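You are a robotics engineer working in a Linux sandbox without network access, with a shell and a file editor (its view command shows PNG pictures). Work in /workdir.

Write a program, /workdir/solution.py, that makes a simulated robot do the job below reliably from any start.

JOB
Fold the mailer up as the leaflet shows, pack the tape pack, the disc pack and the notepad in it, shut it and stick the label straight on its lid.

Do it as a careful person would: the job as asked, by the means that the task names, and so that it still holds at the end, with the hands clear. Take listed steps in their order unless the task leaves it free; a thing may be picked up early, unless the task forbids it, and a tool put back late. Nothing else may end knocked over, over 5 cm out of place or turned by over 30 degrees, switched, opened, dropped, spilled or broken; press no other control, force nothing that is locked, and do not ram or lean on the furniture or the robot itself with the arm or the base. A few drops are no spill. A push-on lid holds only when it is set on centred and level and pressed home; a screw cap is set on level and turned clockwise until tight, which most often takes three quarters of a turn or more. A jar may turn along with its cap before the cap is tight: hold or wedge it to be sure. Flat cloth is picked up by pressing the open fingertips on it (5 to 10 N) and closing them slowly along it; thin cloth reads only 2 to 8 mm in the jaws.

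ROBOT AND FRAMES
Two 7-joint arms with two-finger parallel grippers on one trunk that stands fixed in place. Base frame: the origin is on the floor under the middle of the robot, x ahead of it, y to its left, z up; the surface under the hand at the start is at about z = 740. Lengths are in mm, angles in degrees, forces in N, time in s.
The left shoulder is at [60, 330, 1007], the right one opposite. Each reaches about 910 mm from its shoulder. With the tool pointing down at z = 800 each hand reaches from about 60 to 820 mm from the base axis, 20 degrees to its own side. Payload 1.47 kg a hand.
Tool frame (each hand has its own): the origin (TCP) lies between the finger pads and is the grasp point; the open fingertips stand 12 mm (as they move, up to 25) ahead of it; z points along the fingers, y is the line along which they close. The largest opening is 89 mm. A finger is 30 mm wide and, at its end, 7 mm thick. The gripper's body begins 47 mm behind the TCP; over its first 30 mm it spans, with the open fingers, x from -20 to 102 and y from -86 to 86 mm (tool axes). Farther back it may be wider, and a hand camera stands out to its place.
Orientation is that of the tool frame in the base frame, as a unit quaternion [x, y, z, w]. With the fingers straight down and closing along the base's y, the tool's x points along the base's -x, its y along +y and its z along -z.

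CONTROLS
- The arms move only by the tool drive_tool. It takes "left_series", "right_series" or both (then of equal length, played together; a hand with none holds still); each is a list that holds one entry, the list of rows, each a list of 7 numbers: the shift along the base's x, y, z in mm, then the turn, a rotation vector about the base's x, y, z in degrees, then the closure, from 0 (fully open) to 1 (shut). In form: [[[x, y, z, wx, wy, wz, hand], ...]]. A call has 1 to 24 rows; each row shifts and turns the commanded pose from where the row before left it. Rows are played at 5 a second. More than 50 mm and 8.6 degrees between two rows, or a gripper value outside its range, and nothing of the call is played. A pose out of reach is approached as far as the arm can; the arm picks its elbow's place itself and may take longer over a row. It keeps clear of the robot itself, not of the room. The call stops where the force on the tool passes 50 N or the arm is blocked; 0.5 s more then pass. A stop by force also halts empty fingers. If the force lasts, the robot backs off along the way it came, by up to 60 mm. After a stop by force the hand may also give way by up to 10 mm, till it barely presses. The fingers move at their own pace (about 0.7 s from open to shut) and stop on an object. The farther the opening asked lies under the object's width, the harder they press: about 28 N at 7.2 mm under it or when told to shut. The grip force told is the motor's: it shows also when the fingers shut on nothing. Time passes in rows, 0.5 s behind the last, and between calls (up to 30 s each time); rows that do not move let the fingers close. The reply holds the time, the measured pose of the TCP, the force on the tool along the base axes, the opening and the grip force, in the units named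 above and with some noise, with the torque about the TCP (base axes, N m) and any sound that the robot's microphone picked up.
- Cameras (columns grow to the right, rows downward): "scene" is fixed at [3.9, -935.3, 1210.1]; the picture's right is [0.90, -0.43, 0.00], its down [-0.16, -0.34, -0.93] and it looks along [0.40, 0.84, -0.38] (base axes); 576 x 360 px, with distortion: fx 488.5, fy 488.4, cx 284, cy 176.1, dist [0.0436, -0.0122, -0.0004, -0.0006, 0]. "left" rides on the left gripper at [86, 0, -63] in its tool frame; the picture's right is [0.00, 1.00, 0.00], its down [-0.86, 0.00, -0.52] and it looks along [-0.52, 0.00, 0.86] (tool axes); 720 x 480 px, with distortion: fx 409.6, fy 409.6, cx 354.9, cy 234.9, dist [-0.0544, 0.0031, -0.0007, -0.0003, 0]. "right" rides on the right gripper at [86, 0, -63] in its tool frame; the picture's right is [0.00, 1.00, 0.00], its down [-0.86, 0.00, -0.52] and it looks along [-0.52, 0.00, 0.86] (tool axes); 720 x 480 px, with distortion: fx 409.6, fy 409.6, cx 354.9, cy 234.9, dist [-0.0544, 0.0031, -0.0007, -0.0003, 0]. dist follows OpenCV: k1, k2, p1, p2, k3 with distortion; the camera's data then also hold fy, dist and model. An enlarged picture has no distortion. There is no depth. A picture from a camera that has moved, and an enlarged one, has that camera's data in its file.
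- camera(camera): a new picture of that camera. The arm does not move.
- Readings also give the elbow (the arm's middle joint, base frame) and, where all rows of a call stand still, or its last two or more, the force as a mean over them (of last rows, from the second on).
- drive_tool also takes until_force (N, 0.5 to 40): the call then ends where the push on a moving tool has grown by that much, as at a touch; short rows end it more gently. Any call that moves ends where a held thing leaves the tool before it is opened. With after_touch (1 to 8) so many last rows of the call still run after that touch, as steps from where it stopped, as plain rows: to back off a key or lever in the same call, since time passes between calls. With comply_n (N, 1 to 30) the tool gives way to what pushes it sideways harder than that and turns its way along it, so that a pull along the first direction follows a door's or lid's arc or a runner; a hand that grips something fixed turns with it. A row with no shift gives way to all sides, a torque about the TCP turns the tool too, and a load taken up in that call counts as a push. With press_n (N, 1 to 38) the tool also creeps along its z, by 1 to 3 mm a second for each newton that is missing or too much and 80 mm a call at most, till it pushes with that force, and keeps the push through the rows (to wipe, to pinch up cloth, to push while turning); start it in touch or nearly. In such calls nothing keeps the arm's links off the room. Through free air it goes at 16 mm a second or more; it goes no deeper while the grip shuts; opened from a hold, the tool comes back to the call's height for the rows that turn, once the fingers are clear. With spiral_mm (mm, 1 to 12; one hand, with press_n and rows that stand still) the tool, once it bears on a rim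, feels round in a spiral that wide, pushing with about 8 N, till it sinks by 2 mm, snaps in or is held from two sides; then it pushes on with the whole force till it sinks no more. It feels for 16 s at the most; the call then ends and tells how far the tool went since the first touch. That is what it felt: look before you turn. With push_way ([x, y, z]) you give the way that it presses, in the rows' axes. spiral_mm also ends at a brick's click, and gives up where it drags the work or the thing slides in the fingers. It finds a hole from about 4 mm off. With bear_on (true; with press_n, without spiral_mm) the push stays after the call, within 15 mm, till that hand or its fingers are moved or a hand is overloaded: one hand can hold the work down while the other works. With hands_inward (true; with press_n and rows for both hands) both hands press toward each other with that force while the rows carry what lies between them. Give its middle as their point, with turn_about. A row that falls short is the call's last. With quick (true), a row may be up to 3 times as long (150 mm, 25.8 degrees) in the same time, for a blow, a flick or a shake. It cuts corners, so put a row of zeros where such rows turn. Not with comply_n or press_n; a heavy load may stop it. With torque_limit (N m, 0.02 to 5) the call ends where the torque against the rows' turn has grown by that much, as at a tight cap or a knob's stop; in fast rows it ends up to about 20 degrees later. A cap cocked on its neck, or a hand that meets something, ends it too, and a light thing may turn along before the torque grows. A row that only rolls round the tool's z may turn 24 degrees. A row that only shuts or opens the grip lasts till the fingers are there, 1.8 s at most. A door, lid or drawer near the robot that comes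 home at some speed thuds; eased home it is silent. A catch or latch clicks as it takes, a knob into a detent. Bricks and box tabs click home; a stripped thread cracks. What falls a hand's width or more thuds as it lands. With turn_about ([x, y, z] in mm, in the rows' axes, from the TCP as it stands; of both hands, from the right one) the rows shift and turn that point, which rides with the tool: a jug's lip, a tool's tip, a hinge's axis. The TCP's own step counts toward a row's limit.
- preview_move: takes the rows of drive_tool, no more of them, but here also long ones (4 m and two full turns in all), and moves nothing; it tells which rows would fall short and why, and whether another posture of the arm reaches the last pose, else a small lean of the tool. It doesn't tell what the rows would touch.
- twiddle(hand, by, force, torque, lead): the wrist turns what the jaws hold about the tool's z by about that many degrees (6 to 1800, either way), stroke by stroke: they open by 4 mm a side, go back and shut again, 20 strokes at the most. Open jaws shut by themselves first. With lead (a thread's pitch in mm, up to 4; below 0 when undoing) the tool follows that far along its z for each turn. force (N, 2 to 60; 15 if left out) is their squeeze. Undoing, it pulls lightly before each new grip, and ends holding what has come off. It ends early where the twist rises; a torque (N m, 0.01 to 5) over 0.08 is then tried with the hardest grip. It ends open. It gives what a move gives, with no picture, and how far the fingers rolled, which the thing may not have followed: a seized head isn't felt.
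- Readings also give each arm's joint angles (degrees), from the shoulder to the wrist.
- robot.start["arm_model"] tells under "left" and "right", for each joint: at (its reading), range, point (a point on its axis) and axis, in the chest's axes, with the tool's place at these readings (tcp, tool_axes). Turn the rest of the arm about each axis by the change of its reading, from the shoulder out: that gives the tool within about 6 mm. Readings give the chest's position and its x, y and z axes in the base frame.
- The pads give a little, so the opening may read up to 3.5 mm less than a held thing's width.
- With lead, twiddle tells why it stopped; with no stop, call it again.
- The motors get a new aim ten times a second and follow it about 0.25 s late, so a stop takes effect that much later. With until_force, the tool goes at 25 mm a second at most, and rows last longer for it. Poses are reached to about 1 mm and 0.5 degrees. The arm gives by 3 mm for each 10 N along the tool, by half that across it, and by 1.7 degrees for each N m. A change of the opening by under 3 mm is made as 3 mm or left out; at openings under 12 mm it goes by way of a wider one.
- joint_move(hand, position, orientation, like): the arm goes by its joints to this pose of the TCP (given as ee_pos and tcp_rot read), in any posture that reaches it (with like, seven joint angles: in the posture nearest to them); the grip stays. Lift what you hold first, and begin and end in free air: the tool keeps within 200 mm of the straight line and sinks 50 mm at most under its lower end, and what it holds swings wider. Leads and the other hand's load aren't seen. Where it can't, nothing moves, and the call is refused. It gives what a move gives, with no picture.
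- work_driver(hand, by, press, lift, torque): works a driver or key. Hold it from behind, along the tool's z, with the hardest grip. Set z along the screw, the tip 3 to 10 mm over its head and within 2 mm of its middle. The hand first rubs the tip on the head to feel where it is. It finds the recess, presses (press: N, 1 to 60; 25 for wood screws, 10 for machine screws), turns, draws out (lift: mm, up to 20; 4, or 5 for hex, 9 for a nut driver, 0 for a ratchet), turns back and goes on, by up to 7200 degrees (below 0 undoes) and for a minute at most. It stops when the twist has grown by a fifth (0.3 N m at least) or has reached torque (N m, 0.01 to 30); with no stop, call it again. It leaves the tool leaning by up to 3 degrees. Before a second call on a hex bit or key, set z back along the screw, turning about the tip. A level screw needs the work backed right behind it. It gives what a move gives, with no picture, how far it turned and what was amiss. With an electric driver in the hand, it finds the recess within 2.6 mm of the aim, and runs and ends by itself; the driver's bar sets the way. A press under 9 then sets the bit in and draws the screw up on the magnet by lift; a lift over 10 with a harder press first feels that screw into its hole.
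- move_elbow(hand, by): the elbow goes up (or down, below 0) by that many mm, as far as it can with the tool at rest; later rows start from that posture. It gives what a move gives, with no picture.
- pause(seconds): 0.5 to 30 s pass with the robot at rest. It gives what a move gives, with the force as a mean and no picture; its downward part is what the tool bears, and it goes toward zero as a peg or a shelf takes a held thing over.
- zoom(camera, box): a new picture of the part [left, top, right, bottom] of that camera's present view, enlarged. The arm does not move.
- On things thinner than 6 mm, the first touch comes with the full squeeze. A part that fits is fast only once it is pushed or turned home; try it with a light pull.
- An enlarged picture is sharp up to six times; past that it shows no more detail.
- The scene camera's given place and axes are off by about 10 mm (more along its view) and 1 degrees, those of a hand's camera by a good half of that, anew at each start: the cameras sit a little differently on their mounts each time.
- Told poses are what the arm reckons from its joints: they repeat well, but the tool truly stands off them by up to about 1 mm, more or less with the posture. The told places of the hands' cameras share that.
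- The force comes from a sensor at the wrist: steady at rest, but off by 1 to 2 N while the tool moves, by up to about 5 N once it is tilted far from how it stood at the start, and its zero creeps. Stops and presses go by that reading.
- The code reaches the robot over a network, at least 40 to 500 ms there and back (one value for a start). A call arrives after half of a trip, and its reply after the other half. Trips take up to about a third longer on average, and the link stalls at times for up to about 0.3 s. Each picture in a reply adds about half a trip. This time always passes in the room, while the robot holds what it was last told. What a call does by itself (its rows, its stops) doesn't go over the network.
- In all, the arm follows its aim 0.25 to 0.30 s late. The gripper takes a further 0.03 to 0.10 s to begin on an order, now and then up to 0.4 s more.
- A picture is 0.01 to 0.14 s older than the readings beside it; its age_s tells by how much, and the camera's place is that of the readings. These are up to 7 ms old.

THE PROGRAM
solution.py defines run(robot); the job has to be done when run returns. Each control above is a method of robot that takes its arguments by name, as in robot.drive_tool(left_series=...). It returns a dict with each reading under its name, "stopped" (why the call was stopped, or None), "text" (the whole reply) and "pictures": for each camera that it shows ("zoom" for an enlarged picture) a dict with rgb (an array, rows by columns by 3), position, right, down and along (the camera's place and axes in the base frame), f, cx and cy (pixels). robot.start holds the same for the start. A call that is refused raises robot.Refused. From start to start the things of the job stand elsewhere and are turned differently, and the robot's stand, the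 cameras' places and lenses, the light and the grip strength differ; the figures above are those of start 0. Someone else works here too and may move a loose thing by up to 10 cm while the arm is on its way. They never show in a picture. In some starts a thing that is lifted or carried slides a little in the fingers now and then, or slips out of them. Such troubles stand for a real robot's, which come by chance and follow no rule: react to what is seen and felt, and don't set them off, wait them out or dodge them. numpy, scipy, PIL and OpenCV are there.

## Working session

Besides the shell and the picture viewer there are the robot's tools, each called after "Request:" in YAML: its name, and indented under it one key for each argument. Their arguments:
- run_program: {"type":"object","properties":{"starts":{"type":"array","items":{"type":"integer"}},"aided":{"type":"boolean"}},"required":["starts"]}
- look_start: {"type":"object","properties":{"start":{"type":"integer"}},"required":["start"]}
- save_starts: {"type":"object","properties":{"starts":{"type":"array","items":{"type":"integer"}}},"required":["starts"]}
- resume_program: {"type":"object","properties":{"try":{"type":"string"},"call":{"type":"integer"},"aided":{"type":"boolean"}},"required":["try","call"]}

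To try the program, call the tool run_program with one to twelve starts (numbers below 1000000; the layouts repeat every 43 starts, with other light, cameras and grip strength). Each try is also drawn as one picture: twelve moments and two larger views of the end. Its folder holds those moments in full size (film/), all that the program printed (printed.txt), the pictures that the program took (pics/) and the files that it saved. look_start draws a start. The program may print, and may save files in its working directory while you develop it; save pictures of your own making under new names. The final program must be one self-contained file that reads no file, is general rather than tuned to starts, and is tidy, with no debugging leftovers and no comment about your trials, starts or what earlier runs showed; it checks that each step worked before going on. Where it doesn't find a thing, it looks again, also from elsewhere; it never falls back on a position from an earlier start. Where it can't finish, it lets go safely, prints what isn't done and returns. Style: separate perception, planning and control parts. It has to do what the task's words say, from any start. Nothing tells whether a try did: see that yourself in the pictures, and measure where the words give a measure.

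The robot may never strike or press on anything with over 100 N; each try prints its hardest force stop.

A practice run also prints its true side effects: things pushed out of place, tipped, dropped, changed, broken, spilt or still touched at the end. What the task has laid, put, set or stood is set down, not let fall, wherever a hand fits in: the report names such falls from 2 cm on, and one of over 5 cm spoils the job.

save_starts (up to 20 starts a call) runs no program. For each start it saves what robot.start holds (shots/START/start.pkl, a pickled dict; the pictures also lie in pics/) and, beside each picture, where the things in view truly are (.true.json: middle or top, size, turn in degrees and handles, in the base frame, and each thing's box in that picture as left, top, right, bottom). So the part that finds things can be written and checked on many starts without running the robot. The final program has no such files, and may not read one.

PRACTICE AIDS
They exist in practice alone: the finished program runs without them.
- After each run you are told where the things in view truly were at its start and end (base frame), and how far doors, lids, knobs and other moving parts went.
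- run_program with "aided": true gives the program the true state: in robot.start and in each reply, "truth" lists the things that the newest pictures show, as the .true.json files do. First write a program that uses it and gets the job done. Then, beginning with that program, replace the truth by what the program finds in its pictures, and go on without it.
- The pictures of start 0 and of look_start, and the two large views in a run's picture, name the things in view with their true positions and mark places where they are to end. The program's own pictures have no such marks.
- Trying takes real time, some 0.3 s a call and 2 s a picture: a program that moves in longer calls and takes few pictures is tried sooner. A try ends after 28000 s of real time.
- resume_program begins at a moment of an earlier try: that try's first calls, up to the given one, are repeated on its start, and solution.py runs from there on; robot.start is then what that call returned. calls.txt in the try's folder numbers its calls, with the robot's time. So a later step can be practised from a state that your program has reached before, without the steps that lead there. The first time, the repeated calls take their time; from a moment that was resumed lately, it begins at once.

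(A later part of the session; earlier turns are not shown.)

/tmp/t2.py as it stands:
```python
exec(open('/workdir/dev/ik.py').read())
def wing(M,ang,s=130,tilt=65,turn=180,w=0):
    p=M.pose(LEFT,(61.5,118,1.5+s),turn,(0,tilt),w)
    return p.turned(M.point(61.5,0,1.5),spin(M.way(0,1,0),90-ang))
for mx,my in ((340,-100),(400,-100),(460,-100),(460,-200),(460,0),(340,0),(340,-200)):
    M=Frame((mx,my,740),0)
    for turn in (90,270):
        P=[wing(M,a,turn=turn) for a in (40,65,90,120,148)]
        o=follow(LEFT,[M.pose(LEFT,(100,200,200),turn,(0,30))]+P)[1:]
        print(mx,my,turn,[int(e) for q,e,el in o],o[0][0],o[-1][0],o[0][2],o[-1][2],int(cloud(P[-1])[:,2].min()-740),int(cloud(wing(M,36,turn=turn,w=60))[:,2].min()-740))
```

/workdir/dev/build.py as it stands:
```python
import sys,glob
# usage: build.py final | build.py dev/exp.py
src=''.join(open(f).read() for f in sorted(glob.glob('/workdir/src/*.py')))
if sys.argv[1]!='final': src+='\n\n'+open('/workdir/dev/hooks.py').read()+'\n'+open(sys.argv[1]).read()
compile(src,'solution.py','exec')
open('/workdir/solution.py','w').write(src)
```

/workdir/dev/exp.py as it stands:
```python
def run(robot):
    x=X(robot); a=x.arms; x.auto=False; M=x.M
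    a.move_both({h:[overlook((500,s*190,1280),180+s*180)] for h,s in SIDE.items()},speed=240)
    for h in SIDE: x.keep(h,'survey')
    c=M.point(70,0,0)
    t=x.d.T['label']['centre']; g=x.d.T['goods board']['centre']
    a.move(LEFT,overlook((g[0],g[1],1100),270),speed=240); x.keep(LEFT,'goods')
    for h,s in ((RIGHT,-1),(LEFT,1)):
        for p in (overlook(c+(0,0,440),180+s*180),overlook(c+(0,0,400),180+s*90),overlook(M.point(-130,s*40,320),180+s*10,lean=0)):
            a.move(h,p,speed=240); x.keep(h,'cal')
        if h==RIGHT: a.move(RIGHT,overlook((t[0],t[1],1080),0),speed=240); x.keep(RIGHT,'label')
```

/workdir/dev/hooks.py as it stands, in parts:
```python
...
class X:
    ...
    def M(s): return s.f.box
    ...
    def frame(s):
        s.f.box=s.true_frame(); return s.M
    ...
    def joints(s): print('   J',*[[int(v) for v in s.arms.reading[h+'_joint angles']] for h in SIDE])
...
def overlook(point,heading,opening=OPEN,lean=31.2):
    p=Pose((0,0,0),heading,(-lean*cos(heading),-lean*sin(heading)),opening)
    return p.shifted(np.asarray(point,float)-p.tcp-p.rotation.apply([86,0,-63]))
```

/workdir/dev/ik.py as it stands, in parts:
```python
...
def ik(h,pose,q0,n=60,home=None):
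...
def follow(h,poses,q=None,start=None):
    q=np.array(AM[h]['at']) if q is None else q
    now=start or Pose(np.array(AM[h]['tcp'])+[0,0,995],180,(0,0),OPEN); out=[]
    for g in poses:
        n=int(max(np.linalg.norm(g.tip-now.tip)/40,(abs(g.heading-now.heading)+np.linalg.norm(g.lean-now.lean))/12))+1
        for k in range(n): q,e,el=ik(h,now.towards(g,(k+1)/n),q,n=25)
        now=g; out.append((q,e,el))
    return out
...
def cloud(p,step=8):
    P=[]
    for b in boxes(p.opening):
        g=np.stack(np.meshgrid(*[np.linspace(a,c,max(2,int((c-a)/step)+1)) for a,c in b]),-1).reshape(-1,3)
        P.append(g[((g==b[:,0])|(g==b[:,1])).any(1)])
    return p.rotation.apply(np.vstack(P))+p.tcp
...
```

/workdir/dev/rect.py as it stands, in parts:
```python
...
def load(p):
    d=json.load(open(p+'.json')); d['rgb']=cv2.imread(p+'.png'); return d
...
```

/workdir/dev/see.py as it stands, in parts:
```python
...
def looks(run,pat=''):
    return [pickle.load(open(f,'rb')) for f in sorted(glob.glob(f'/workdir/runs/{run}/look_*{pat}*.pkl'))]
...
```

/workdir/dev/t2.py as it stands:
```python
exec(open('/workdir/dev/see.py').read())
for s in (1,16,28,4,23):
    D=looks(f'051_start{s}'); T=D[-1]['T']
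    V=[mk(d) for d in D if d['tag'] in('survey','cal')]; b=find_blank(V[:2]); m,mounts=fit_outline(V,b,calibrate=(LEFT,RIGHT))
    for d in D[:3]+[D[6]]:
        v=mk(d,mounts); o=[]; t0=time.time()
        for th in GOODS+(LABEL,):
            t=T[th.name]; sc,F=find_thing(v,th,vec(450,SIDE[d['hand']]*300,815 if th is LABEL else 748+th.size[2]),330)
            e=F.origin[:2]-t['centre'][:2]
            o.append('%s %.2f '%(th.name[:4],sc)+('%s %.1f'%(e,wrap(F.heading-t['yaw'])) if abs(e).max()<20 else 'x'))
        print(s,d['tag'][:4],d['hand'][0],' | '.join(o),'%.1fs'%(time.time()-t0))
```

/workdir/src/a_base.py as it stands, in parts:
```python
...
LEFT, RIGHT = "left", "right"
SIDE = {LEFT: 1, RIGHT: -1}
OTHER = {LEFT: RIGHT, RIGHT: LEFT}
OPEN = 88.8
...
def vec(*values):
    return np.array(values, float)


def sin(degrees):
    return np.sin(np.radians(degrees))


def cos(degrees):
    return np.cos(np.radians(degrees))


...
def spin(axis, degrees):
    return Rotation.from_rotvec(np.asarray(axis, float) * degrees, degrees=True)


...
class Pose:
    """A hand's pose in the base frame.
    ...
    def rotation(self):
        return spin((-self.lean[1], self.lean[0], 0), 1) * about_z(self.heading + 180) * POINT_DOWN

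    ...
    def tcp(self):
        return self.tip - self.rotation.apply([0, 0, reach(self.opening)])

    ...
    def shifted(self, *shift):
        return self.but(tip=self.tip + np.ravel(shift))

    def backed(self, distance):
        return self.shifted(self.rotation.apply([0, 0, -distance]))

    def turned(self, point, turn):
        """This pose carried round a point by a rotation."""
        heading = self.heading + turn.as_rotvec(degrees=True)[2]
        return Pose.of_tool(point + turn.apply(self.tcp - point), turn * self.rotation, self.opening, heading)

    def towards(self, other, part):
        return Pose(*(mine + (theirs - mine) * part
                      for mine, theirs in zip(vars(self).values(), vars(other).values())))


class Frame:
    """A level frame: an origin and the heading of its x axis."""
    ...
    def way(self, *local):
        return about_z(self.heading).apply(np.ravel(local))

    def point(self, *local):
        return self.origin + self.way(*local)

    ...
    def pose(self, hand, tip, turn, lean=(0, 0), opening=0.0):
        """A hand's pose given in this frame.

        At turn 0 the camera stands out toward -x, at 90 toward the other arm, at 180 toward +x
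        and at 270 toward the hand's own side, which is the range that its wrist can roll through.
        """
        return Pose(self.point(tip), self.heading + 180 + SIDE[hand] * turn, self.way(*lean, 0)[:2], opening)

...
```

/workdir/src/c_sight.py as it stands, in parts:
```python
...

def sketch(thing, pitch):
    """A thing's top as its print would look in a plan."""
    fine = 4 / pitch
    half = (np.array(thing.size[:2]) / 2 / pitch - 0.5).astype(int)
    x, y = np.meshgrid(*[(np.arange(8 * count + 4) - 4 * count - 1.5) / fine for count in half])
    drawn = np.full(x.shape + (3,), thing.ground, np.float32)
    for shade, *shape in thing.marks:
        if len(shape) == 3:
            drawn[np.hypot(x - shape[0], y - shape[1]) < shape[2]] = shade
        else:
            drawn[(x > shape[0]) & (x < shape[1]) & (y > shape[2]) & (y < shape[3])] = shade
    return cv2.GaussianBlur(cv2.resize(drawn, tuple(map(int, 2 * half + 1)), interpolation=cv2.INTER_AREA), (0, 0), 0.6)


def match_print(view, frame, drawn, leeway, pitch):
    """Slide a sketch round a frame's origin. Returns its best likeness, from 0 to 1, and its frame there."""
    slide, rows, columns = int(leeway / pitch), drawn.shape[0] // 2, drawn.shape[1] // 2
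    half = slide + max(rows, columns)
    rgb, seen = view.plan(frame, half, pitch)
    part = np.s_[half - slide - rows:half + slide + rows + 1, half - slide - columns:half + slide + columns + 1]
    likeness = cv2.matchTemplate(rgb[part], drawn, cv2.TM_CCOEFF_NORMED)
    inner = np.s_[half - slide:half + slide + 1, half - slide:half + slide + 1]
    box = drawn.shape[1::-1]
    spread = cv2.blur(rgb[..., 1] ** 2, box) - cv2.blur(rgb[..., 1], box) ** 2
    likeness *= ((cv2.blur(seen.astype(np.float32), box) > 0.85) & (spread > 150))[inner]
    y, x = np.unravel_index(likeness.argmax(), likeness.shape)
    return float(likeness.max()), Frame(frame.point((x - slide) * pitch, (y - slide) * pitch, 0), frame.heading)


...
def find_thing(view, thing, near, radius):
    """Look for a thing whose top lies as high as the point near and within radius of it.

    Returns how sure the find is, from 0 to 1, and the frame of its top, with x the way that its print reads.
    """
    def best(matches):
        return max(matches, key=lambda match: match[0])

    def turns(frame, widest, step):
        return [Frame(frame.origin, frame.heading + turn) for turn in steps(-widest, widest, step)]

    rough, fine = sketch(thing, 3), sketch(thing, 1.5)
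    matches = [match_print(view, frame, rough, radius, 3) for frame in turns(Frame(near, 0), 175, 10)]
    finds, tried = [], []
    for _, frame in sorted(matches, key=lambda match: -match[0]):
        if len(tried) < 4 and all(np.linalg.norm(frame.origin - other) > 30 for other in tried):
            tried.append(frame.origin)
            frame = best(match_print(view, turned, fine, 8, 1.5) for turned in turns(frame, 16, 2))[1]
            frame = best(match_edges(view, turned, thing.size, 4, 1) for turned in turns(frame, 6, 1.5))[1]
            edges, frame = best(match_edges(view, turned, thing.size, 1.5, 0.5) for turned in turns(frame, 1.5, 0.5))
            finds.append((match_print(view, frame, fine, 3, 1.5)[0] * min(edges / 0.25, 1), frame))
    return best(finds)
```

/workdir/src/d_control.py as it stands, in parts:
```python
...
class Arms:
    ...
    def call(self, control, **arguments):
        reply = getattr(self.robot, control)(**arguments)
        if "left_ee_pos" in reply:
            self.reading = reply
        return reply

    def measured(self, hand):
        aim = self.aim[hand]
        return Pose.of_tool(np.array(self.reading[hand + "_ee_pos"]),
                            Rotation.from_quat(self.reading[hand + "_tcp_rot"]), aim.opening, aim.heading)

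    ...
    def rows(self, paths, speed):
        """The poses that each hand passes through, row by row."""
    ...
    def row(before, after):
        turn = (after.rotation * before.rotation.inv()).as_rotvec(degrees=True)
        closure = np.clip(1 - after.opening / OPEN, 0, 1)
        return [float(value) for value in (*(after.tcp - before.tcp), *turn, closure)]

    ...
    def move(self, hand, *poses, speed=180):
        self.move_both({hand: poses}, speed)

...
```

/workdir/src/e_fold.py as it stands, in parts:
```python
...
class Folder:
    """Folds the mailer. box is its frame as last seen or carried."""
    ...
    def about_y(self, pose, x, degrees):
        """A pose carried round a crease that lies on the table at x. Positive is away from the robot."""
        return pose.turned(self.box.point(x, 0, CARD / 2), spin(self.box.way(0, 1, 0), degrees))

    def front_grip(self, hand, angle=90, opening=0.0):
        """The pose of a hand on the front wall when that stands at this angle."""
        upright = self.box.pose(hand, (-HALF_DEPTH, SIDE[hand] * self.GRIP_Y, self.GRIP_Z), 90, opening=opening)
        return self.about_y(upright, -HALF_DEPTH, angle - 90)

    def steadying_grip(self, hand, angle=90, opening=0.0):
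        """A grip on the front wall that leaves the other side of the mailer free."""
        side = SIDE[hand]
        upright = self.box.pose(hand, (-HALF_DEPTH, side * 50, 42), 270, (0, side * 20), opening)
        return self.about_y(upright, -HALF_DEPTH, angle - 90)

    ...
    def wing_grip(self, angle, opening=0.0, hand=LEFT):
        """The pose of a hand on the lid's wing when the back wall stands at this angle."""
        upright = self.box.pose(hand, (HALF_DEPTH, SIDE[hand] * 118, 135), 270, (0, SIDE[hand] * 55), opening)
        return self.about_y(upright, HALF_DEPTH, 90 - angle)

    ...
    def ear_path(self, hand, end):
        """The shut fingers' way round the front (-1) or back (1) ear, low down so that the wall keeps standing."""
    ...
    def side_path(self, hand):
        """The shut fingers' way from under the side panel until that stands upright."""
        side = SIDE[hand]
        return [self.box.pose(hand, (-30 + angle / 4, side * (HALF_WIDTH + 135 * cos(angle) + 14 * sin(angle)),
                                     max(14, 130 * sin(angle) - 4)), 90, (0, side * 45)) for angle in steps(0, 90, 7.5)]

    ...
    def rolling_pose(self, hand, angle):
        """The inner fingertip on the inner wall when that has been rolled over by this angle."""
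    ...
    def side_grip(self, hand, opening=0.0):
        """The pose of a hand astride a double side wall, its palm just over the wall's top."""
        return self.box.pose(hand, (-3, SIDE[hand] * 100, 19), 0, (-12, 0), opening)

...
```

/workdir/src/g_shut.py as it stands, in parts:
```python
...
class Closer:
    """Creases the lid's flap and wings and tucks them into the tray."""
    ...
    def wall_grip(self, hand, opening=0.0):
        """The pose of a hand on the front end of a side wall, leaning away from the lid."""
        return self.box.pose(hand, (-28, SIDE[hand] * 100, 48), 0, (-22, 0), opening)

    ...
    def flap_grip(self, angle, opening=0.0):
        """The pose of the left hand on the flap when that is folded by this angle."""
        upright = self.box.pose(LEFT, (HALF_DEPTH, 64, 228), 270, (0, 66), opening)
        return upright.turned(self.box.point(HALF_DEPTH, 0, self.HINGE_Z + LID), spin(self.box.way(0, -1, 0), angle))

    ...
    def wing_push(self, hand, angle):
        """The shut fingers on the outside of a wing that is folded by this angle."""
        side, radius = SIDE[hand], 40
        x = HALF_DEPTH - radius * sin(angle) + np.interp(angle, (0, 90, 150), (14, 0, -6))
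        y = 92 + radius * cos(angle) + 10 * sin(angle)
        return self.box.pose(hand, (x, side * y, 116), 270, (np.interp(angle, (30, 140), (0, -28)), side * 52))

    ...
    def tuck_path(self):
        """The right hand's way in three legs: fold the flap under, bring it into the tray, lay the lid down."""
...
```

```bash
cd /workdir && python3 - <<'E'
s=open('src/c_sight.py').read()
s=s.replace("likeness = cv2.matchTemplate(rgb[part], drawn, cv2.TM_CCOEFF_NORMED)","likeness = cv2.matchTemplate(cv2.transform(rgb[part], AGAINST_GLARE), cv2.transform(drawn, AGAINST_GLARE),\n                                 cv2.TM_CCOEFF_NORMED)")
s=s.replace('def sketch(','AGAINST_GLARE = vec((1, -1, 0), (0.5, 0.5, -1), (0.15, 0.15, 0.15))\n\n\ndef sketch(')
open('src/c_sight.py','w').write(s)
E
python3 dev/t2.py | cut -c1-150
```

```text
1 surv l note 0.94 [0.  0.1] -0.5 | disc 0.74 [ 0.1 -0.3] 0.5 | tape 0.93 [ 0.4 -1.5] -0.5 | labe 0.11 x 1.9s
1 surv r note 0.18 x | disc 0.20 x | tape 0.11 x | labe 0.21 x 2.0s
1 good l note 0.92 [-0.7  2.6] -0.5 | disc 0.42 [-3.3  2.1] -5.5 | tape 0.91 [-0.8  0.9] -0.5 | labe 0.12 x 2.0s
1 labe r note 0.29 x | disc 0.15 x | tape 0.12 x | labe 0.74 [-1.5 -0.5] -0.5 2.0s
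16 surv l note 0.94 [ 1.1 -0.7] 0.0 | disc 0.96 [2.8 0.1] 0.0 | tape 0.97 [1.4 0.8] 0.5 | labe 0.31 x 1.9s
16 surv r note 0.14 x | disc 0.14 x | tape 0.09 x | labe 0.18 x 2.0s
16 good l note 0.95 [ 0.6 -0.3] 0.0 | disc 0.77 [0.3 1.7] 0.5 | tape 0.97 [1.3 1.3] 0.5 | labe 0.29 x 1.9s
16 labe r note 0.27 x | disc 0.32 x | tape 0.11 x | labe 0.72 [ 0.8 -0.9] 0.5 2.0s
28 surv l note 0.94 [-0.3  0.3] 0.5 | disc 0.96 [ 0.9 -1.2] 0.5 | tape 0.93 [ 0.6 -0.5] 0.5 | labe 0.32 x 1.9s
28 surv r note 0.32 x | disc 0.28 x | tape 0.10 x | labe 0.13 x 2.0s
28 good l note 0.94 [0.2 0.8] 0.0 | disc 0.75 [10.   0.3] -179.0 | tape 0.96 [1.5 0. ] 0.5 | labe 0.29 x 2.0s
28 labe r note 0.27 x | disc 0.25 x | tape 0.12 x | labe 0.57 [0.6 0.1] 0.5 2.0s
4 surv l note 0.93 [0.6 0.2] 0.0 | disc 0.93 [-0.5 -0.7] 0.0 | tape 0.86 [-0.4 -0.6] 0.0 | labe 0.30 x 1.8s
4 surv r note 0.15 x | disc 0.46 x | tape 0.10 x | labe 0.88 [-0.1 -0.4] 0.0 1.9s
4 good l note 0.93 [0.6 0.2] 0.0 | disc 0.94 [-0.5 -0.2] 0.0 | tape 0.89 [-0.4 -0.1] 0.0 | labe 0.29 x 2.1s
4 labe r note 0.16 x | disc 0.15 x | tape 0.11 x | labe 0.64 [-0.1 -0.4] 0.5 2.1s
23 surv l note 0.54 x | disc 0.23 x | tape 0.31 x | labe 0.12 x 2.1s
23 surv r note 0.20 x | disc 0.44 x | tape 0.14 x | labe 0.75 [2.  0.8] -0.5 1.9s
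23 good l note 0.55 x | disc 0.23 x | tape 0.30 x | labe 0.12 x 1.8s
23 labe r note 0.31 x | disc 0.34 x | tape 0.15 x | labe 0.68 [ 0.7 -0.2] 0.0 1.8s
```

```bash
cd /workdir && python3 - <<'E'
s=open('src/c_sight.py').read()
s=s.replace("(0.15, 0.15, 0.15)","(0.25, 0.25, 0.25)")
s=s.replace('''        if len(tried) < 4 and all(np.linalg.norm(frame.origin - other) > 30 for other in tried):
            tried.append(frame.origin)
''','''        if len(tried) < 4 and all(np.linalg.norm(frame.point(30, 0, 0) - other) > 30 for other in tried):
            tried.append(frame.point(30, 0, 0))
''').replace("finds.append((match_print(view, frame, fine, 3, 1.5)[0] * min(edges / 0.25, 1), frame))","finds.append((match_print(view, frame, fine, 1.5, 1.5)[0] * min(edges / 0.45, 1), frame)); DBG.append(edges)")
open('src/c_sight.py','w').write(s)
E
sed -i 's/^for s in/DBG=[]\nfor s in/; s/o.append(.%s %.2f .%(th.name\[:4\],sc)/o.append("%s %.2f e%.2f "%(th.name[:4],sc,max(DBG[-4:]))/' dev/t2.py; python3 dev/t2.py | sed 's/\[[^]]*\]/ok/g'; sed -i 's/; DBG.append(edges)//' src/c_sight.py
```

```text
1 surv l note 0.94 e0.83 ok -0.5 | disc 0.67 e0.62 ok 0.5 | tape 0.94 e0.68 ok -0.5 | labe 0.08 e0.10 x 1.7s
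1 surv r note 0.10 e0.08 x | disc 0.07 e0.12 x | tape 0.05 e0.06 x | labe 0.05 e0.08 x 1.7s
1 good l note 0.91 e0.79 ok -0.5 | disc 0.36 e0.51 ok -3.5 | tape 0.91 e0.70 ok -0.5 | labe 0.09 e0.21 x 1.8s
1 labe r note 0.09 e0.08 x | disc 0.09 e0.13 x | tape 0.06 e0.10 x | labe 0.77 e0.94 ok -0.5 1.8s
16 surv l note 0.93 e0.75 ok 0.0 | disc 0.96 e0.68 ok 0.0 | tape 0.97 e0.64 ok 0.5 | labe 0.10 e0.12 x 1.8s
16 surv r note 0.05 e0.04 x | disc 0.06 e0.11 x | tape 0.04 e0.06 x | labe 0.11 e0.13 x 1.8s
16 good l note 0.94 e0.82 ok 0.0 | disc 0.68 e0.56 ok 0.5 | tape 0.97 e0.79 ok 0.5 | labe 0.18 e0.35 x 1.8s
16 labe r note 0.15 e0.15 x | disc 0.13 e0.19 x | tape 0.05 e0.10 x | labe 0.76 e0.83 ok 0.5 1.8s
28 surv l note 0.93 e0.88 ok 0.5 | disc 0.95 e0.83 ok 0.5 | tape 0.93 e0.75 ok 0.5 | labe 0.12 e0.16 x 1.8s
28 surv r note 0.08 e0.07 x | disc 0.14 e0.17 x | tape 0.05 e0.06 x | labe 0.09 e0.12 x 1.8s
28 good l note 0.93 e0.90 ok 0.0 | disc 0.73 e0.63 ok 1.0 | tape 0.95 e0.83 ok 0.5 | labe 0.21 e0.38 x 1.8s
28 labe r note 0.14 e0.13 x | disc 0.12 e0.17 x | tape 0.05 e0.08 x | labe 0.67 e0.92 ok 0.5 1.7s
4 surv l note 0.92 e0.78 ok 0.0 | disc 0.92 e0.86 ok 0.0 | tape 0.83 e0.81 ok 0.0 | labe 0.14 e0.20 x 1.9s
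4 surv r note 0.06 e0.05 x | disc 0.04 e0.05 x | tape 0.04 e0.06 x | labe 0.89 e0.78 ok 0.0 2.0s
4 good l note 0.91 e0.78 ok 0.0 | disc 0.93 e0.86 ok 0.0 | tape 0.87 e0.81 ok 0.0 | labe 0.13 e0.18 x 2.0s
4 labe r note 0.08 e0.08 x | disc 0.05 e0.12 x | tape 0.05 e0.07 x | labe 0.71 e0.95 ok 0.5 2.0s
23 surv l note 0.31 e0.23 x | disc 0.13 e0.15 x | tape 0.15 e0.23 x | labe 0.10 e0.12 x 2.0s
23 surv r note 0.09 e0.08 x | disc 0.09 e0.17 x | tape 0.06 e0.10 x | labe 0.71 e0.82 ok -0.5 2.0s
23 good l note 0.25 e0.18 x | disc 0.13 e0.15 x | tape 0.15 e0.22 x | labe 0.10 e0.12 x 2.1s
23 labe r note 0.15 e0.13 x | disc 0.16 e0.22 x | tape 0.09 e0.15 x | labe 0.70 e0.95 ok 0.0 2.0s
```

```bash
cd /workdir
cat > dev/t1.py <<'E'
exec(open('/workdir/dev/ik.py').read())
for f in ('d_control','e_fold','f_pack','g_shut'): exec(open(f'/workdir/src/{f}.py').read())
def lay(G,z):
    h=G.pose(RIGHT,(-49,-37,1.5),205,(-87*cos(65),-87*sin(65))); k=min(z/52,1)**2
    return h.turned(h.tip,spin(G.way(-.7,.7,0),np.interp(z,(13,50),(15,0)))).shifted(G.way(11*k,8*k,z))
def phases(M):
    f=Folder(None,M); c=Closer(None,M); G=Frame(M.point(0,-20,75),M.heading); T=c.tuck_path()
    sw=lambda a:f.front_grip(RIGHT,90+a*.1).shifted(M.way(123-123*cos(a),0,123*sin(a)))
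    ear=lambda h:[p for e in(1,-1) for P in [f.ear_path(h,e)] for p in [P[0].shifted(0,0,70),*P,P[4].backed(100)]]
    side=lambda h:[f.side_path(h)[0].shifted(M.way(0,SIDE[h]*40,0)),*f.side_path(h)[::3],*[f.rolling_pose(h,a) for a in(0,35,70,100,130,165)],f.side_grip(h),f.side_grip(h).backed(100)]
    return dict(
     W1={RIGHT:[f.front_grip(RIGHT),sw(50),sw(100),f.front_grip(RIGHT),f.front_grip(RIGHT,152)],LEFT:[M.pose(LEFT,(112,40,19),225,(12,32)),f.wing_grip(40,70).backed(60),*[f.wing_grip(a) for a in(40,90,120,148)],f.wing_grip(82).backed(70)]},
     W2={RIGHT:ear(RIGHT)+[f.steadying_grip(RIGHT).backed(90),f.steadying_grip(RIGHT),f.about_y(f.steadying_grip(RIGHT),61.5,24),f.wing_grip(71,70,RIGHT).backed(70),f.wing_grip(90,0,RIGHT)],LEFT:[f.steadying_grip(LEFT,84).backed(90),f.steadying_grip(LEFT)]+ear(LEFT)+side(LEFT)},
     W3={RIGHT:side(RIGHT),LEFT:[f.side_grip(LEFT)]},
     W4={RIGHT:[c.wall_grip(RIGHT).backed(110),c.wall_grip(RIGHT),c.wing_push(RIGHT,0).backed(70),c.wing_push(RIGHT,150),T[0][0],T[0][-1],T[1][-1],T[2][-1]],
         LEFT:[M.pose(LEFT,(0,0,90),0,(-10,0)),c.flap_grip(0).backed(60),c.flap_grip(0),c.flap_grip(105),c.flap_grip(50).backed(110),c.wing_push(LEFT,0).backed(70),c.wing_push(LEFT,150),c.wall_grip(LEFT).backed(110),c.wall_grip(LEFT)]},
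     W5={RIGHT:[lay(G,100),lay(G,50),lay(G,13),lay(G,13).shifted(G.way(-30,-30,7))],LEFT:[G.pose(LEFT,(8,12,12),225,(6,6))]})
if __name__=='__main__':
  O=Frame((0,0,740),0)
  for n,ph in phases(O).items():
    P=np.vstack([cloud(p) for h in ph for p in ph[h]])-[0,0,740]
    for z in (10,28,82):
        Q=P[P[:,2]<z]; print(n,'z<%d'%z,*['X%d..:%s'%(x,(q:=Q[(Q[:,0]>=x)&(Q[:,0]<x+50)]).size and '%d/%d'%(q[:,1].min(),q[:,1].max())) for x in range(-250,250,50) if ((Q[:,0]>=x)&(Q[:,0]<x+50)).any()])
  from multiprocessing import Pool
  def job(a):
    n,x,y,hd=a; ph=phases(Frame((x,y,740),hd))[n]; o=''
    for h in SIDE:
        r=follow(h,ph[h],np.array([4,-33,15,122,-2,60,19.]),Pose((460,SIDE[h]*190,1160),180+SIDE[h]*180,(-31,0)))
        e=max(t[1] for t in r); j=max(t[0][3] for t in r); lo=min(t[0][3] for t in r)
        o+='X' if e>3 else 'n' if j>158 else 'f' if lo<30 else '.'
    return o
  X=(360,400,440,480,520,560); Y=(60,0,-60,-120,-180); H=(-25,0,25)
  with Pool(2) as pool:
    for n in ('W1','W2','W3','W4','W5'):
        R=np.array(pool.map(job,[(n,x,y,hd) for x in X for hd in H for y in Y])).reshape(len(X),3,-1)
        print(n,'y',Y,'headings',H)
        for x,r in zip(X,R): print(x,' | '.join(' '.join(k) for k in r))
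E
time OMP_NUM_THREADS=1 python3 dev/t1.py
```

```text
W1 z<10 X50..:-43/-13 X100..:52/52
W1 z<28 X-50..:-43/-13 X0..:-43/-13 X50..:-65/35 X100..:31/65 X150..:159/159
W1 z<82 X-200..:174/268 X-150..:154/312 X-100..:-43/292 X-50..:-43/279 X0..:-55/256 X50..:-86/127 X100..:-86/279 X150..:-70/323 X200..:121/256
W2 z<10 X-50..:248/294
W2 z<28 X-150..:-161/161 X-100..:-160/160 X-50..:-202/312 X0..:-221/221 X50..:-230/230 X100..:-232/232
W2 z<82 X-200..:-201/201 X-150..:-220/220 X-100..:-257/393 X-50..:-272/420 X0..:-286/393 X50..:-294/294 X100..:-296/296 X150..:-273/273
W3 z<10 X-50..:-294/-248
W3 z<28 X-50..:-312/112 X0..:-118/112
W3 z<82 X-150..:-121/122 X-100..:-420/-257 X-50..:-420/151 X0..:-393/150
W4 z<10
W4 z<28
W4 z<82 X-100..:-122/122 X-50..:-209/209 X0..:-204/204
W5 z<10
W5 z<28
W5 z<82 X-200..:-185/-164 X-150..:-224/-111 X-100..:-215/-59 X-50..:-160/-68
W1 y (60, 0, -60, -120, -180) headings (-25, 0, 25)
360 X. X. X. Xn Xn | n. X. n. nn nn | X. X. n. nn nn
400 X. X. X. X. Xn | n. n. n. n. .n | nX X. n. n. .n
440 X. X. X. X. X. | nX n. n. n. .. | XX nX n. .. ..
480 X. X. X. X. X. | XX XX X. X. X. | nX nX nX XX ..
520 X. X. X. X. X. | XX XX XX XX XX | nX XX nX .X .X
560 XX XX XX X. X. | XX XX XX XX XX | nX nX XX .X .X
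W2 y (60, 0, -60, -120, -180) headings (-25, 0, 25)
360 nX nX nX .X .n | Xn nn nX XX XX | Xn Xn nn Xn Xn
400 nX .X .X .X .n | nn nn Xn nn Xn | X. X. Xn Xn X.
440 .n .X .X .n .n | nn nn Xn nn .n | X. n. X. X. XX
480 .. .. .n .n .n | n. .n nn .n .n | nX XX nX XX XX
520 .. .. .n .n .n | .. .. .. .. .. | nX XX nX XX .X
560 .. .. .n fn Xn | .. .. .. .. .f | nX XX XX .X .X
W3 y (60, 0, -60, -120, -180) headings (-25, 0, 25)
360 nX .X .X .n .n | nn .n .n .n .n | n. .. .. .n .n
400 .X .X .n .n .n | .. .. .. .n .n | n. .. .X .. ..
440 .n .n .n .n .n | .. .. .. .. .n | .. .. .. .. ..
480 .n .n .n .n .n | .. .. .. .. .. | .. .. .. .. ..
520 .n .n .n .n .. | .. .. .. .. .. | .. .. .. .. ..
560 .n .n .n .. .. | .. .. .. .. .. | .. .. .. .. .X
W4 y (60, 0, -60, -120, -180) headings (-25, 0, 25)
360 nX nX nX .n .n | n. nn nn Xn Xn | X. Xn Xn Xn Xn
400 nX nX .X .n .n | n. nn nn Xn Xn | X. Xn Xn Xn Xn
440 XX .n .n .X .n | n. .. .n .n Xn | XX X. XX Xn Xn
480 .. .. .. .. .n | .X .. .. .n Xn | XX XX XX X. X.
520 .X .. .. .. f. | .X .X .X .. .. | XX XX XX XX XX
560 XX XX Xf X. X. | .X .X .X .X .X | XX XX XX XX XX
W5 y (60, 0, -60, -120, -180) headings (-25, 0, 25)
360 .n .n .X .X .X | .n .X .n .n .n | .n .n .. .. ..
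400 .n .n .X .X .X | .n .n .n .n .n | .. .. .. .. ..
440 .n .n .n .X .X | .n .n .n .n .n | .. .. .. .. ..
480 .n .n .n .n .n | .n .n .n .n .n | .. .. .. .. ..
520 .. .X .n .n .n | .. .. .. .. .. | .. .. .. .. ..
560 .. .n .n .n Xn | .. .. .. .. X. | .. .. .. .. ..
real	0m33.951s
user	1m2.920s
sys	0m0.073s
```

```bash
cd /workdir && sed -n '/^def lay/,/^if __name__/p' dev/t1.py | head -n -1 > dev/phases.py && cat dev/phases.py > dev/exp.py && cat >> dev/exp.py <<'E'
def run(robot):
    import time
    x=X(robot); a=x.arms; x.auto=False; out={}
    def jm(h,p):
        a.call('joint_move',hand=h,position=p.tcp.tolist(),orientation=p.rotation.as_quat().tolist(),like=[4,-33,15,122,-2,60,19]); a.aim[h]=p; a.aim[h]=a.measured(h)
    for h,s in SIDE.items(): jm(h,overlook((500,s*190,1280),180+s*180))
    x.joints(); t0=time.time()
    for h,s in SIDE.items():
        a.move(OTHER[h],Pose((450,-s*620,1100),180-s*180,opening=OPEN)); a.move(h,Pose((450,s*120,1020),180+s*180,opening=OPEN))
        for X_ in (370,410,450,490,530):
          for hd in (-15,0,15):
            for y in (60,0,-60,-120,-180):
              for n,ph in phases(Frame((X_,y,740),hd)).items():
                P=ph[h]; parts=[P] if len(P)<16 else [P[:10],P[10:20],P[20:]] if h==RIGHT else [P[:2],P[2:12],P[12:22],P[22:]]
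                for k,part in enumerate(parts):
                    now=a.aim[h]; rows=[]; idx=[]
                    for i,p in enumerate(part):
                        c=1+int(abs(p.heading-now.heading)>100)
                        for j in range(c): rows.append(a.row(now.towards(p,j/c),now.towards(p,(j+1)/c))); idx.append(i)
                        now=p
                    try: t=robot.preview_move(**{h+'_series':[rows]})['text']
                    except robot.Refused as e: t='REF '+str(e)
                    out[n,h,k,X_,y,hd]=(t,idx)
          pickle.dump(out,open('prev.pkl','wb'))
    print(len(out),time.time()-t0)
E
python3 dev/build.py dev/exp.py
```

```text
(no output)
```

Request:
run_program:
  starts: [23]
  aided: true

```text
start 23: the program ran to its end; ended at 197 s after 1131 calls; force stops 0; side effects: none; picture: runs/052_start23/film.png
truly, at the start (base frame, mm): mailer middle [470.0, -27.0, 741.0], turned -61.0 degrees; tape pack middle [368.0, 327.0, 756.0], turned -82.0 degrees; mailer inside top [473.0, -25.0, 743.0], turned -61.0 degrees; disc pack middle [468.0, 336.0, 756.0], turned -89.0 degrees; notepad middle [567.0, 344.0, 756.0], turned -80.0 degrees; label middle [383.0, -402.0, 815.0], turned -81.0 degrees; sponge middle [130.0, 688.0, 876.0]; mailer right front ear middle [448.0, -186.0, 741.0], turned to -0.0 degrees (shut 90.0, open 0.0); mailer front wall middle [385.0, -75.0, 741.0], turned to 0.0 degrees (shut 90.0, open 0.0); mailer right outer wall middle [538.0, -149.0, 741.0], turned to 0.0 degrees (shut 90.0, open 0.0); mailer right wall top middle [558.0, -184.0, 741.0], turned to 0.0 degrees (shut 90.0, open 0.0); mailer right inner wall middle [577.0, -218.0, 741.0], turned to 0.0 degrees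 (shut 90.0, open 0.0); mailer right back ear middle [617.0, -91.0, 741.0], turned to 0.0 degrees (shut 90.0, open 0.0); mailer back wall middle [555.0, 21.0, 741.0], turned to -0.0 degrees (shut 90.0, open 0.0); mailer left front ear middle [323.0, 36.0, 741.0], turned to -0.0 degrees (shut 90.0, open 0.0); label feeder middle [419.0, -396.0, 777.0], turned -81.0 degrees
truly, at the end (base frame, mm): mailer middle [470.0, -27.0, 741.0], turned -61.0 degrees; tape pack middle [368.0, 327.0, 756.0], turned -82.0 degrees; mailer inside top [473.0, -25.0, 743.0], turned -61.0 degrees; disc pack middle [468.0, 336.0, 756.0], turned -89.0 degrees; notepad middle [567.0, 344.0, 756.0], turned -80.0 degrees; label middle [383.0, -402.0, 815.0], turned -81.0 degrees; mailer right front ear middle [448.0, -186.0, 741.0], turned to -0.0 degrees (shut 90.0, open 0.0); mailer front wall middle [385.0, -75.0, 741.0], turned to 0.0 degrees (shut 90.0, open 0.0); mailer right outer wall middle [538.0, -149.0, 741.0], turned to 0.0 degrees (shut 90.0, open 0.0); mailer right wall top middle [558.0, -184.0, 741.0], turned to 0.0 degrees (shut 90.0, open 0.0); mailer right inner wall middle [577.0, -218.0, 741.0], turned to 0.0 degrees (shut 90.0, open 0.0); mailer right back ear middle [617.0, -91.0, 741.0], turned to 0.0 degrees (shut 90.0, open 0.0); mailer back wall middle [555.0, 21.0, 741.0], turned to -0.0 degrees (shut 90.0, open 0.0); mailer left front ear middle [323.0, 36.0, 741.0], turned to -0.0 degrees (shut 90.0, open 0.0); mailer left outer wall middle [401.0, 95.0, 741.0], turned to 0.0 degrees (shut 90.0, open 0.0); label feeder middle [419.0, -396.0, 777.0], turned -81.0 degrees
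truly, parts that move: mailer right front ear turns from 90 (shut) to 0 (open) degrees: -0 at the start, -0 to -0 on the way, -0 at the end; mailer front wall turns from 90 (shut) to 0 (open) degrees: 0 at the start, 0 to 0 on the way, 0 at the end; mailer right outer wall turns from 90 (shut) to 0 (open) degrees: 0 at the start, 0 to 0 on the way, 0 at the end; mailer right wall top turns from 90 (shut) to 0 (open) degrees: 0 at the start, 0 to 0 on the way, 0 at the end; mailer right inner wall turns from 90 (shut) to 0 (open) degrees: 0 at the start, 0 to 0 on the way, 0 at the end; mailer right back ear turns from 90 (shut) to 0 (open) degrees: 0 at the start, 0 to 0 on the way, 0 at the end; mailer back wall turns from 90 (shut) to 0 (open) degrees: -0 at the start, -0 to -0 on the way, -0 at the end; mailer left front ear turns from 90 (shut) to 0 (open) degrees: -0 at the start, -0 to -0 on the way, -0 at the end
   J [4, -32, 15, 121, -2, 60, 19] [4, -32, 14, 121, -2, 60, 19]
1125 331.45250034332275
```

```bash
cd /workdir; python3 - <<'E'
import pickle,glob,re,collections
o=pickle.load(open(glob.glob('runs/052*/prev.pkl')[0],'rb'))
c=collections.Counter(re.sub(r'[\d.]+','#',t)[:230] for t,i in o.values())
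for t,n in c.most_common(6): print(n,t)
E
```

```text
1003 every row is in reach
18 left hand would fall short: row #, #, # (row #: the arm is stretched; short by # mm and # degrees; another posture of the arm reaches the last pose)
15 right hand would fall short: row # (row #: the arm is stretched; short by # mm and # degrees; no clear posture reaches the last pose from here; it does with the tool turned by [#, -#, -#] degrees about the base axes)
10 left hand would fall short: row #, # (row #: the arm is stretched; short by # mm and # degrees; another posture of the arm reaches the last pose)
10 left hand would fall short: row # (row #: the arm would meet the robot's body; short by # mm and # degrees; another posture of the arm reaches the last pose)
10 right hand would fall short: row # (row #: the arm is stretched; short by # mm and # degrees; another posture of the arm reaches the last pose)
```

```bash
cd /workdir; python3 - <<'E'
import pickle,glob,re,collections
o=pickle.load(open(glob.glob('runs/052*/prev.pkl')[0],'rb'))
why=collections.Counter()
def code(n,h,x,y,hd):
    c='.'
    for k in range(4):
        if (n,h,k,x,y,hd) not in o: continue
        t,idx=o[n,h,k,x,y,hd]
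        if 'every row' in t: continue
        m=re.search(r'\(row (\d+): ([^;]*); short by ([\d.]+)',t)
        if not m: print(t[:200]); c='?'; continue
        why[n,h,k,idx[int(m[1])-1],m[2][:30]]+=1
        c='f' if 'stretched' in m[2] else 'b' if 'meet' in m[2] else 'j'
        if float(m[3])>12: c=c.upper()
    return c
for n in ('W1','W2','W3','W4','W5'):
    print(n,'y 60..-180 | hd -15,0,15')
    for x in (370,410,450,490,530): print(x,' | '.join(' '.join(code(n,'left',x,y,hd)+code(n,'right',x,y,hd) for y in (60,0,-60,-120,-180)) for hd in (-15,0,15)))
for k,v in sorted(why.items()): print(k,v)
E
```

```text
W1 y 60..-180 | hd -15,0,15
370 .. .. .. F. F. | B. b. .. .. .. | B. B. J. B. J.
410 F. F. F. F. F. | .. .. .. .. .. | Bf b. B. J. ..
450 F. F. F. F. F. | .f .. .. .. .. | .F .f B. .. ..
490 F. F. F. F. F. | FF Ff F. F. F. | .F .F .f .f ..
530 FF Ff F. F. F. | Ff FF Ff Ff Ff | .F .F .F .F .f
W2 y 60..-180 | hd -15,0,15
370 .B .B .J .B .B | J. .. .J .J .. | J. B. B. .. ..
410 .. .. .B .j .j | .. .. .. .. .. | B. .. .. .. ..
450 .. .. .. .. .. | .. .. .. .. .. | .. .. .. .. ..
490 .. .. .. .. .. | .. .. .. .. .. | .. .. .. .. .f
530 .. .. .. .. .. | .. .. .. .. .. | .F .F .F .F .F
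W3 y 60..-180 | hd -15,0,15
370 .B .. .. .. .. | .. .. .. .. .. | .. .. .. .. ..
410 .. .. .. .. .. | .. .. .. .. .. | .. .. .. .. ..
450 .. .. .. .. .. | .. .. .. .. .. | .. .. .. .. ..
490 .. .. .. .. .. | .. .. .. .. .. | .. .. .. .. ..
530 .. .. .. .. .. | .. .. .. .. .. | .. .. .. .. ..
W4 y 60..-180 | hd -15,0,15
370 .. .. .. .. .. | .. .. .. .. .. | b. B. J. J. B.
410 .. .. .. .. .. | .. .. .. .. .. | B. J. .. .. B.
450 .. .. .. .. .. | .. .. .. .. .. | .f .. .. .. ..
490 .. .. .. .. .. | .F .f .. .. .. | .F .f .. .. ..
530 .F .f .. .. .. | .F .F .f .. .. | .F .F .f .j ..
W5 y 60..-180 | hd -15,0,15
370 .J .B .B .B .B | .. .. .b .b .. | .. .. .. .. ..
410 .. .. .b .B .B | .. .. .. .. .. | .. .. .. .. ..
450 .. .. .. .. .B | .. .. .. .. .. | .. .. .. .. ..
490 .. .. .. .. .. | .. .. .. .. .. | .. .. .. .. ..
530 .. .. .. .. .. | .. .. .. .. .. | .. .. .. .. ..
('W1', 'left', 0, 0, 'the arm is stretched') 3
('W1', 'left', 0, 1, 'the arm is stretched') 29
('W1', 'left', 0, 4, "the arm would meet the robot's") 1
('W1', 'left', 0, 5, 'joint 6 at its end (1 is at th') 1
('W1', 'left', 0, 5, "the arm can't take that pose f") 1
('W1', 'left', 0, 5, "the arm would meet the robot's") 6
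('W1', 'left', 0, 6, 'joint 7 at its end (1 is at th') 1
('W1', 'left', 0, 6, "the arm would meet the robot's") 2
('W1', 'right', 0, 2, 'the arm is stretched') 2
('W1', 'right', 0, 4, 'the arm is stretched') 20
('W2', 'left', 1, 9, "the arm would meet the robot's") 1
('W2', 'left', 2, 1, 'joint 2, 4 at its end (1 is at') 1
('W2', 'left', 2, 2, 'joint 2, 4 at its end (1 is at') 1
('W2', 'left', 2, 2, "the arm would meet the robot's") 2
('W2', 'left', 3, 0, "the arm would meet the robot's") 1
('W2', 'right', 0, 9, "the arm would meet the robot's") 1
('W2', 'right', 1, 1, 'joint 2, 4 at its end (1 is at') 3
('W2', 'right', 1, 1, "the arm would meet the robot's") 2
('W2', 'right', 1, 2, 'joint 2, 4 at its end (1 is at') 2
('W2', 'right', 1, 2, "the arm would meet the robot's") 2
('W2', 'right', 2, 3, 'the arm is stretched') 6
('W3', 'right', 0, 0, "the arm would meet the robot's") 1
('W4', 'left', 0, 3, "the arm would meet the robot's") 1
('W4', 'left', 0, 4, "the arm would meet the robot's") 4
('W4', 'left', 0, 6, 'joint 5 at its end (1 is at th') 1
('W4', 'left', 0, 7, 'joint 1, 7 at its end (1 is at') 1
('W4', 'left', 0, 7, 'joint 6, 7 at its end (1 is at') 1
('W4', 'right', 0, 4, 'joint 1 at its end (1 is at th') 1
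('W4', 'right', 0, 4, 'the arm is stretched') 13
('W5', 'right', 0, 0, "the arm would meet the robot's") 6
('W5', 'right', 0, 1, "the arm would meet the robot's") 2
('W5', 'right', 0, 3, 'joint 2, 6 at its end (1 is at') 1
('W5', 'right', 0, 3, "the arm would meet the robot's") 2
```

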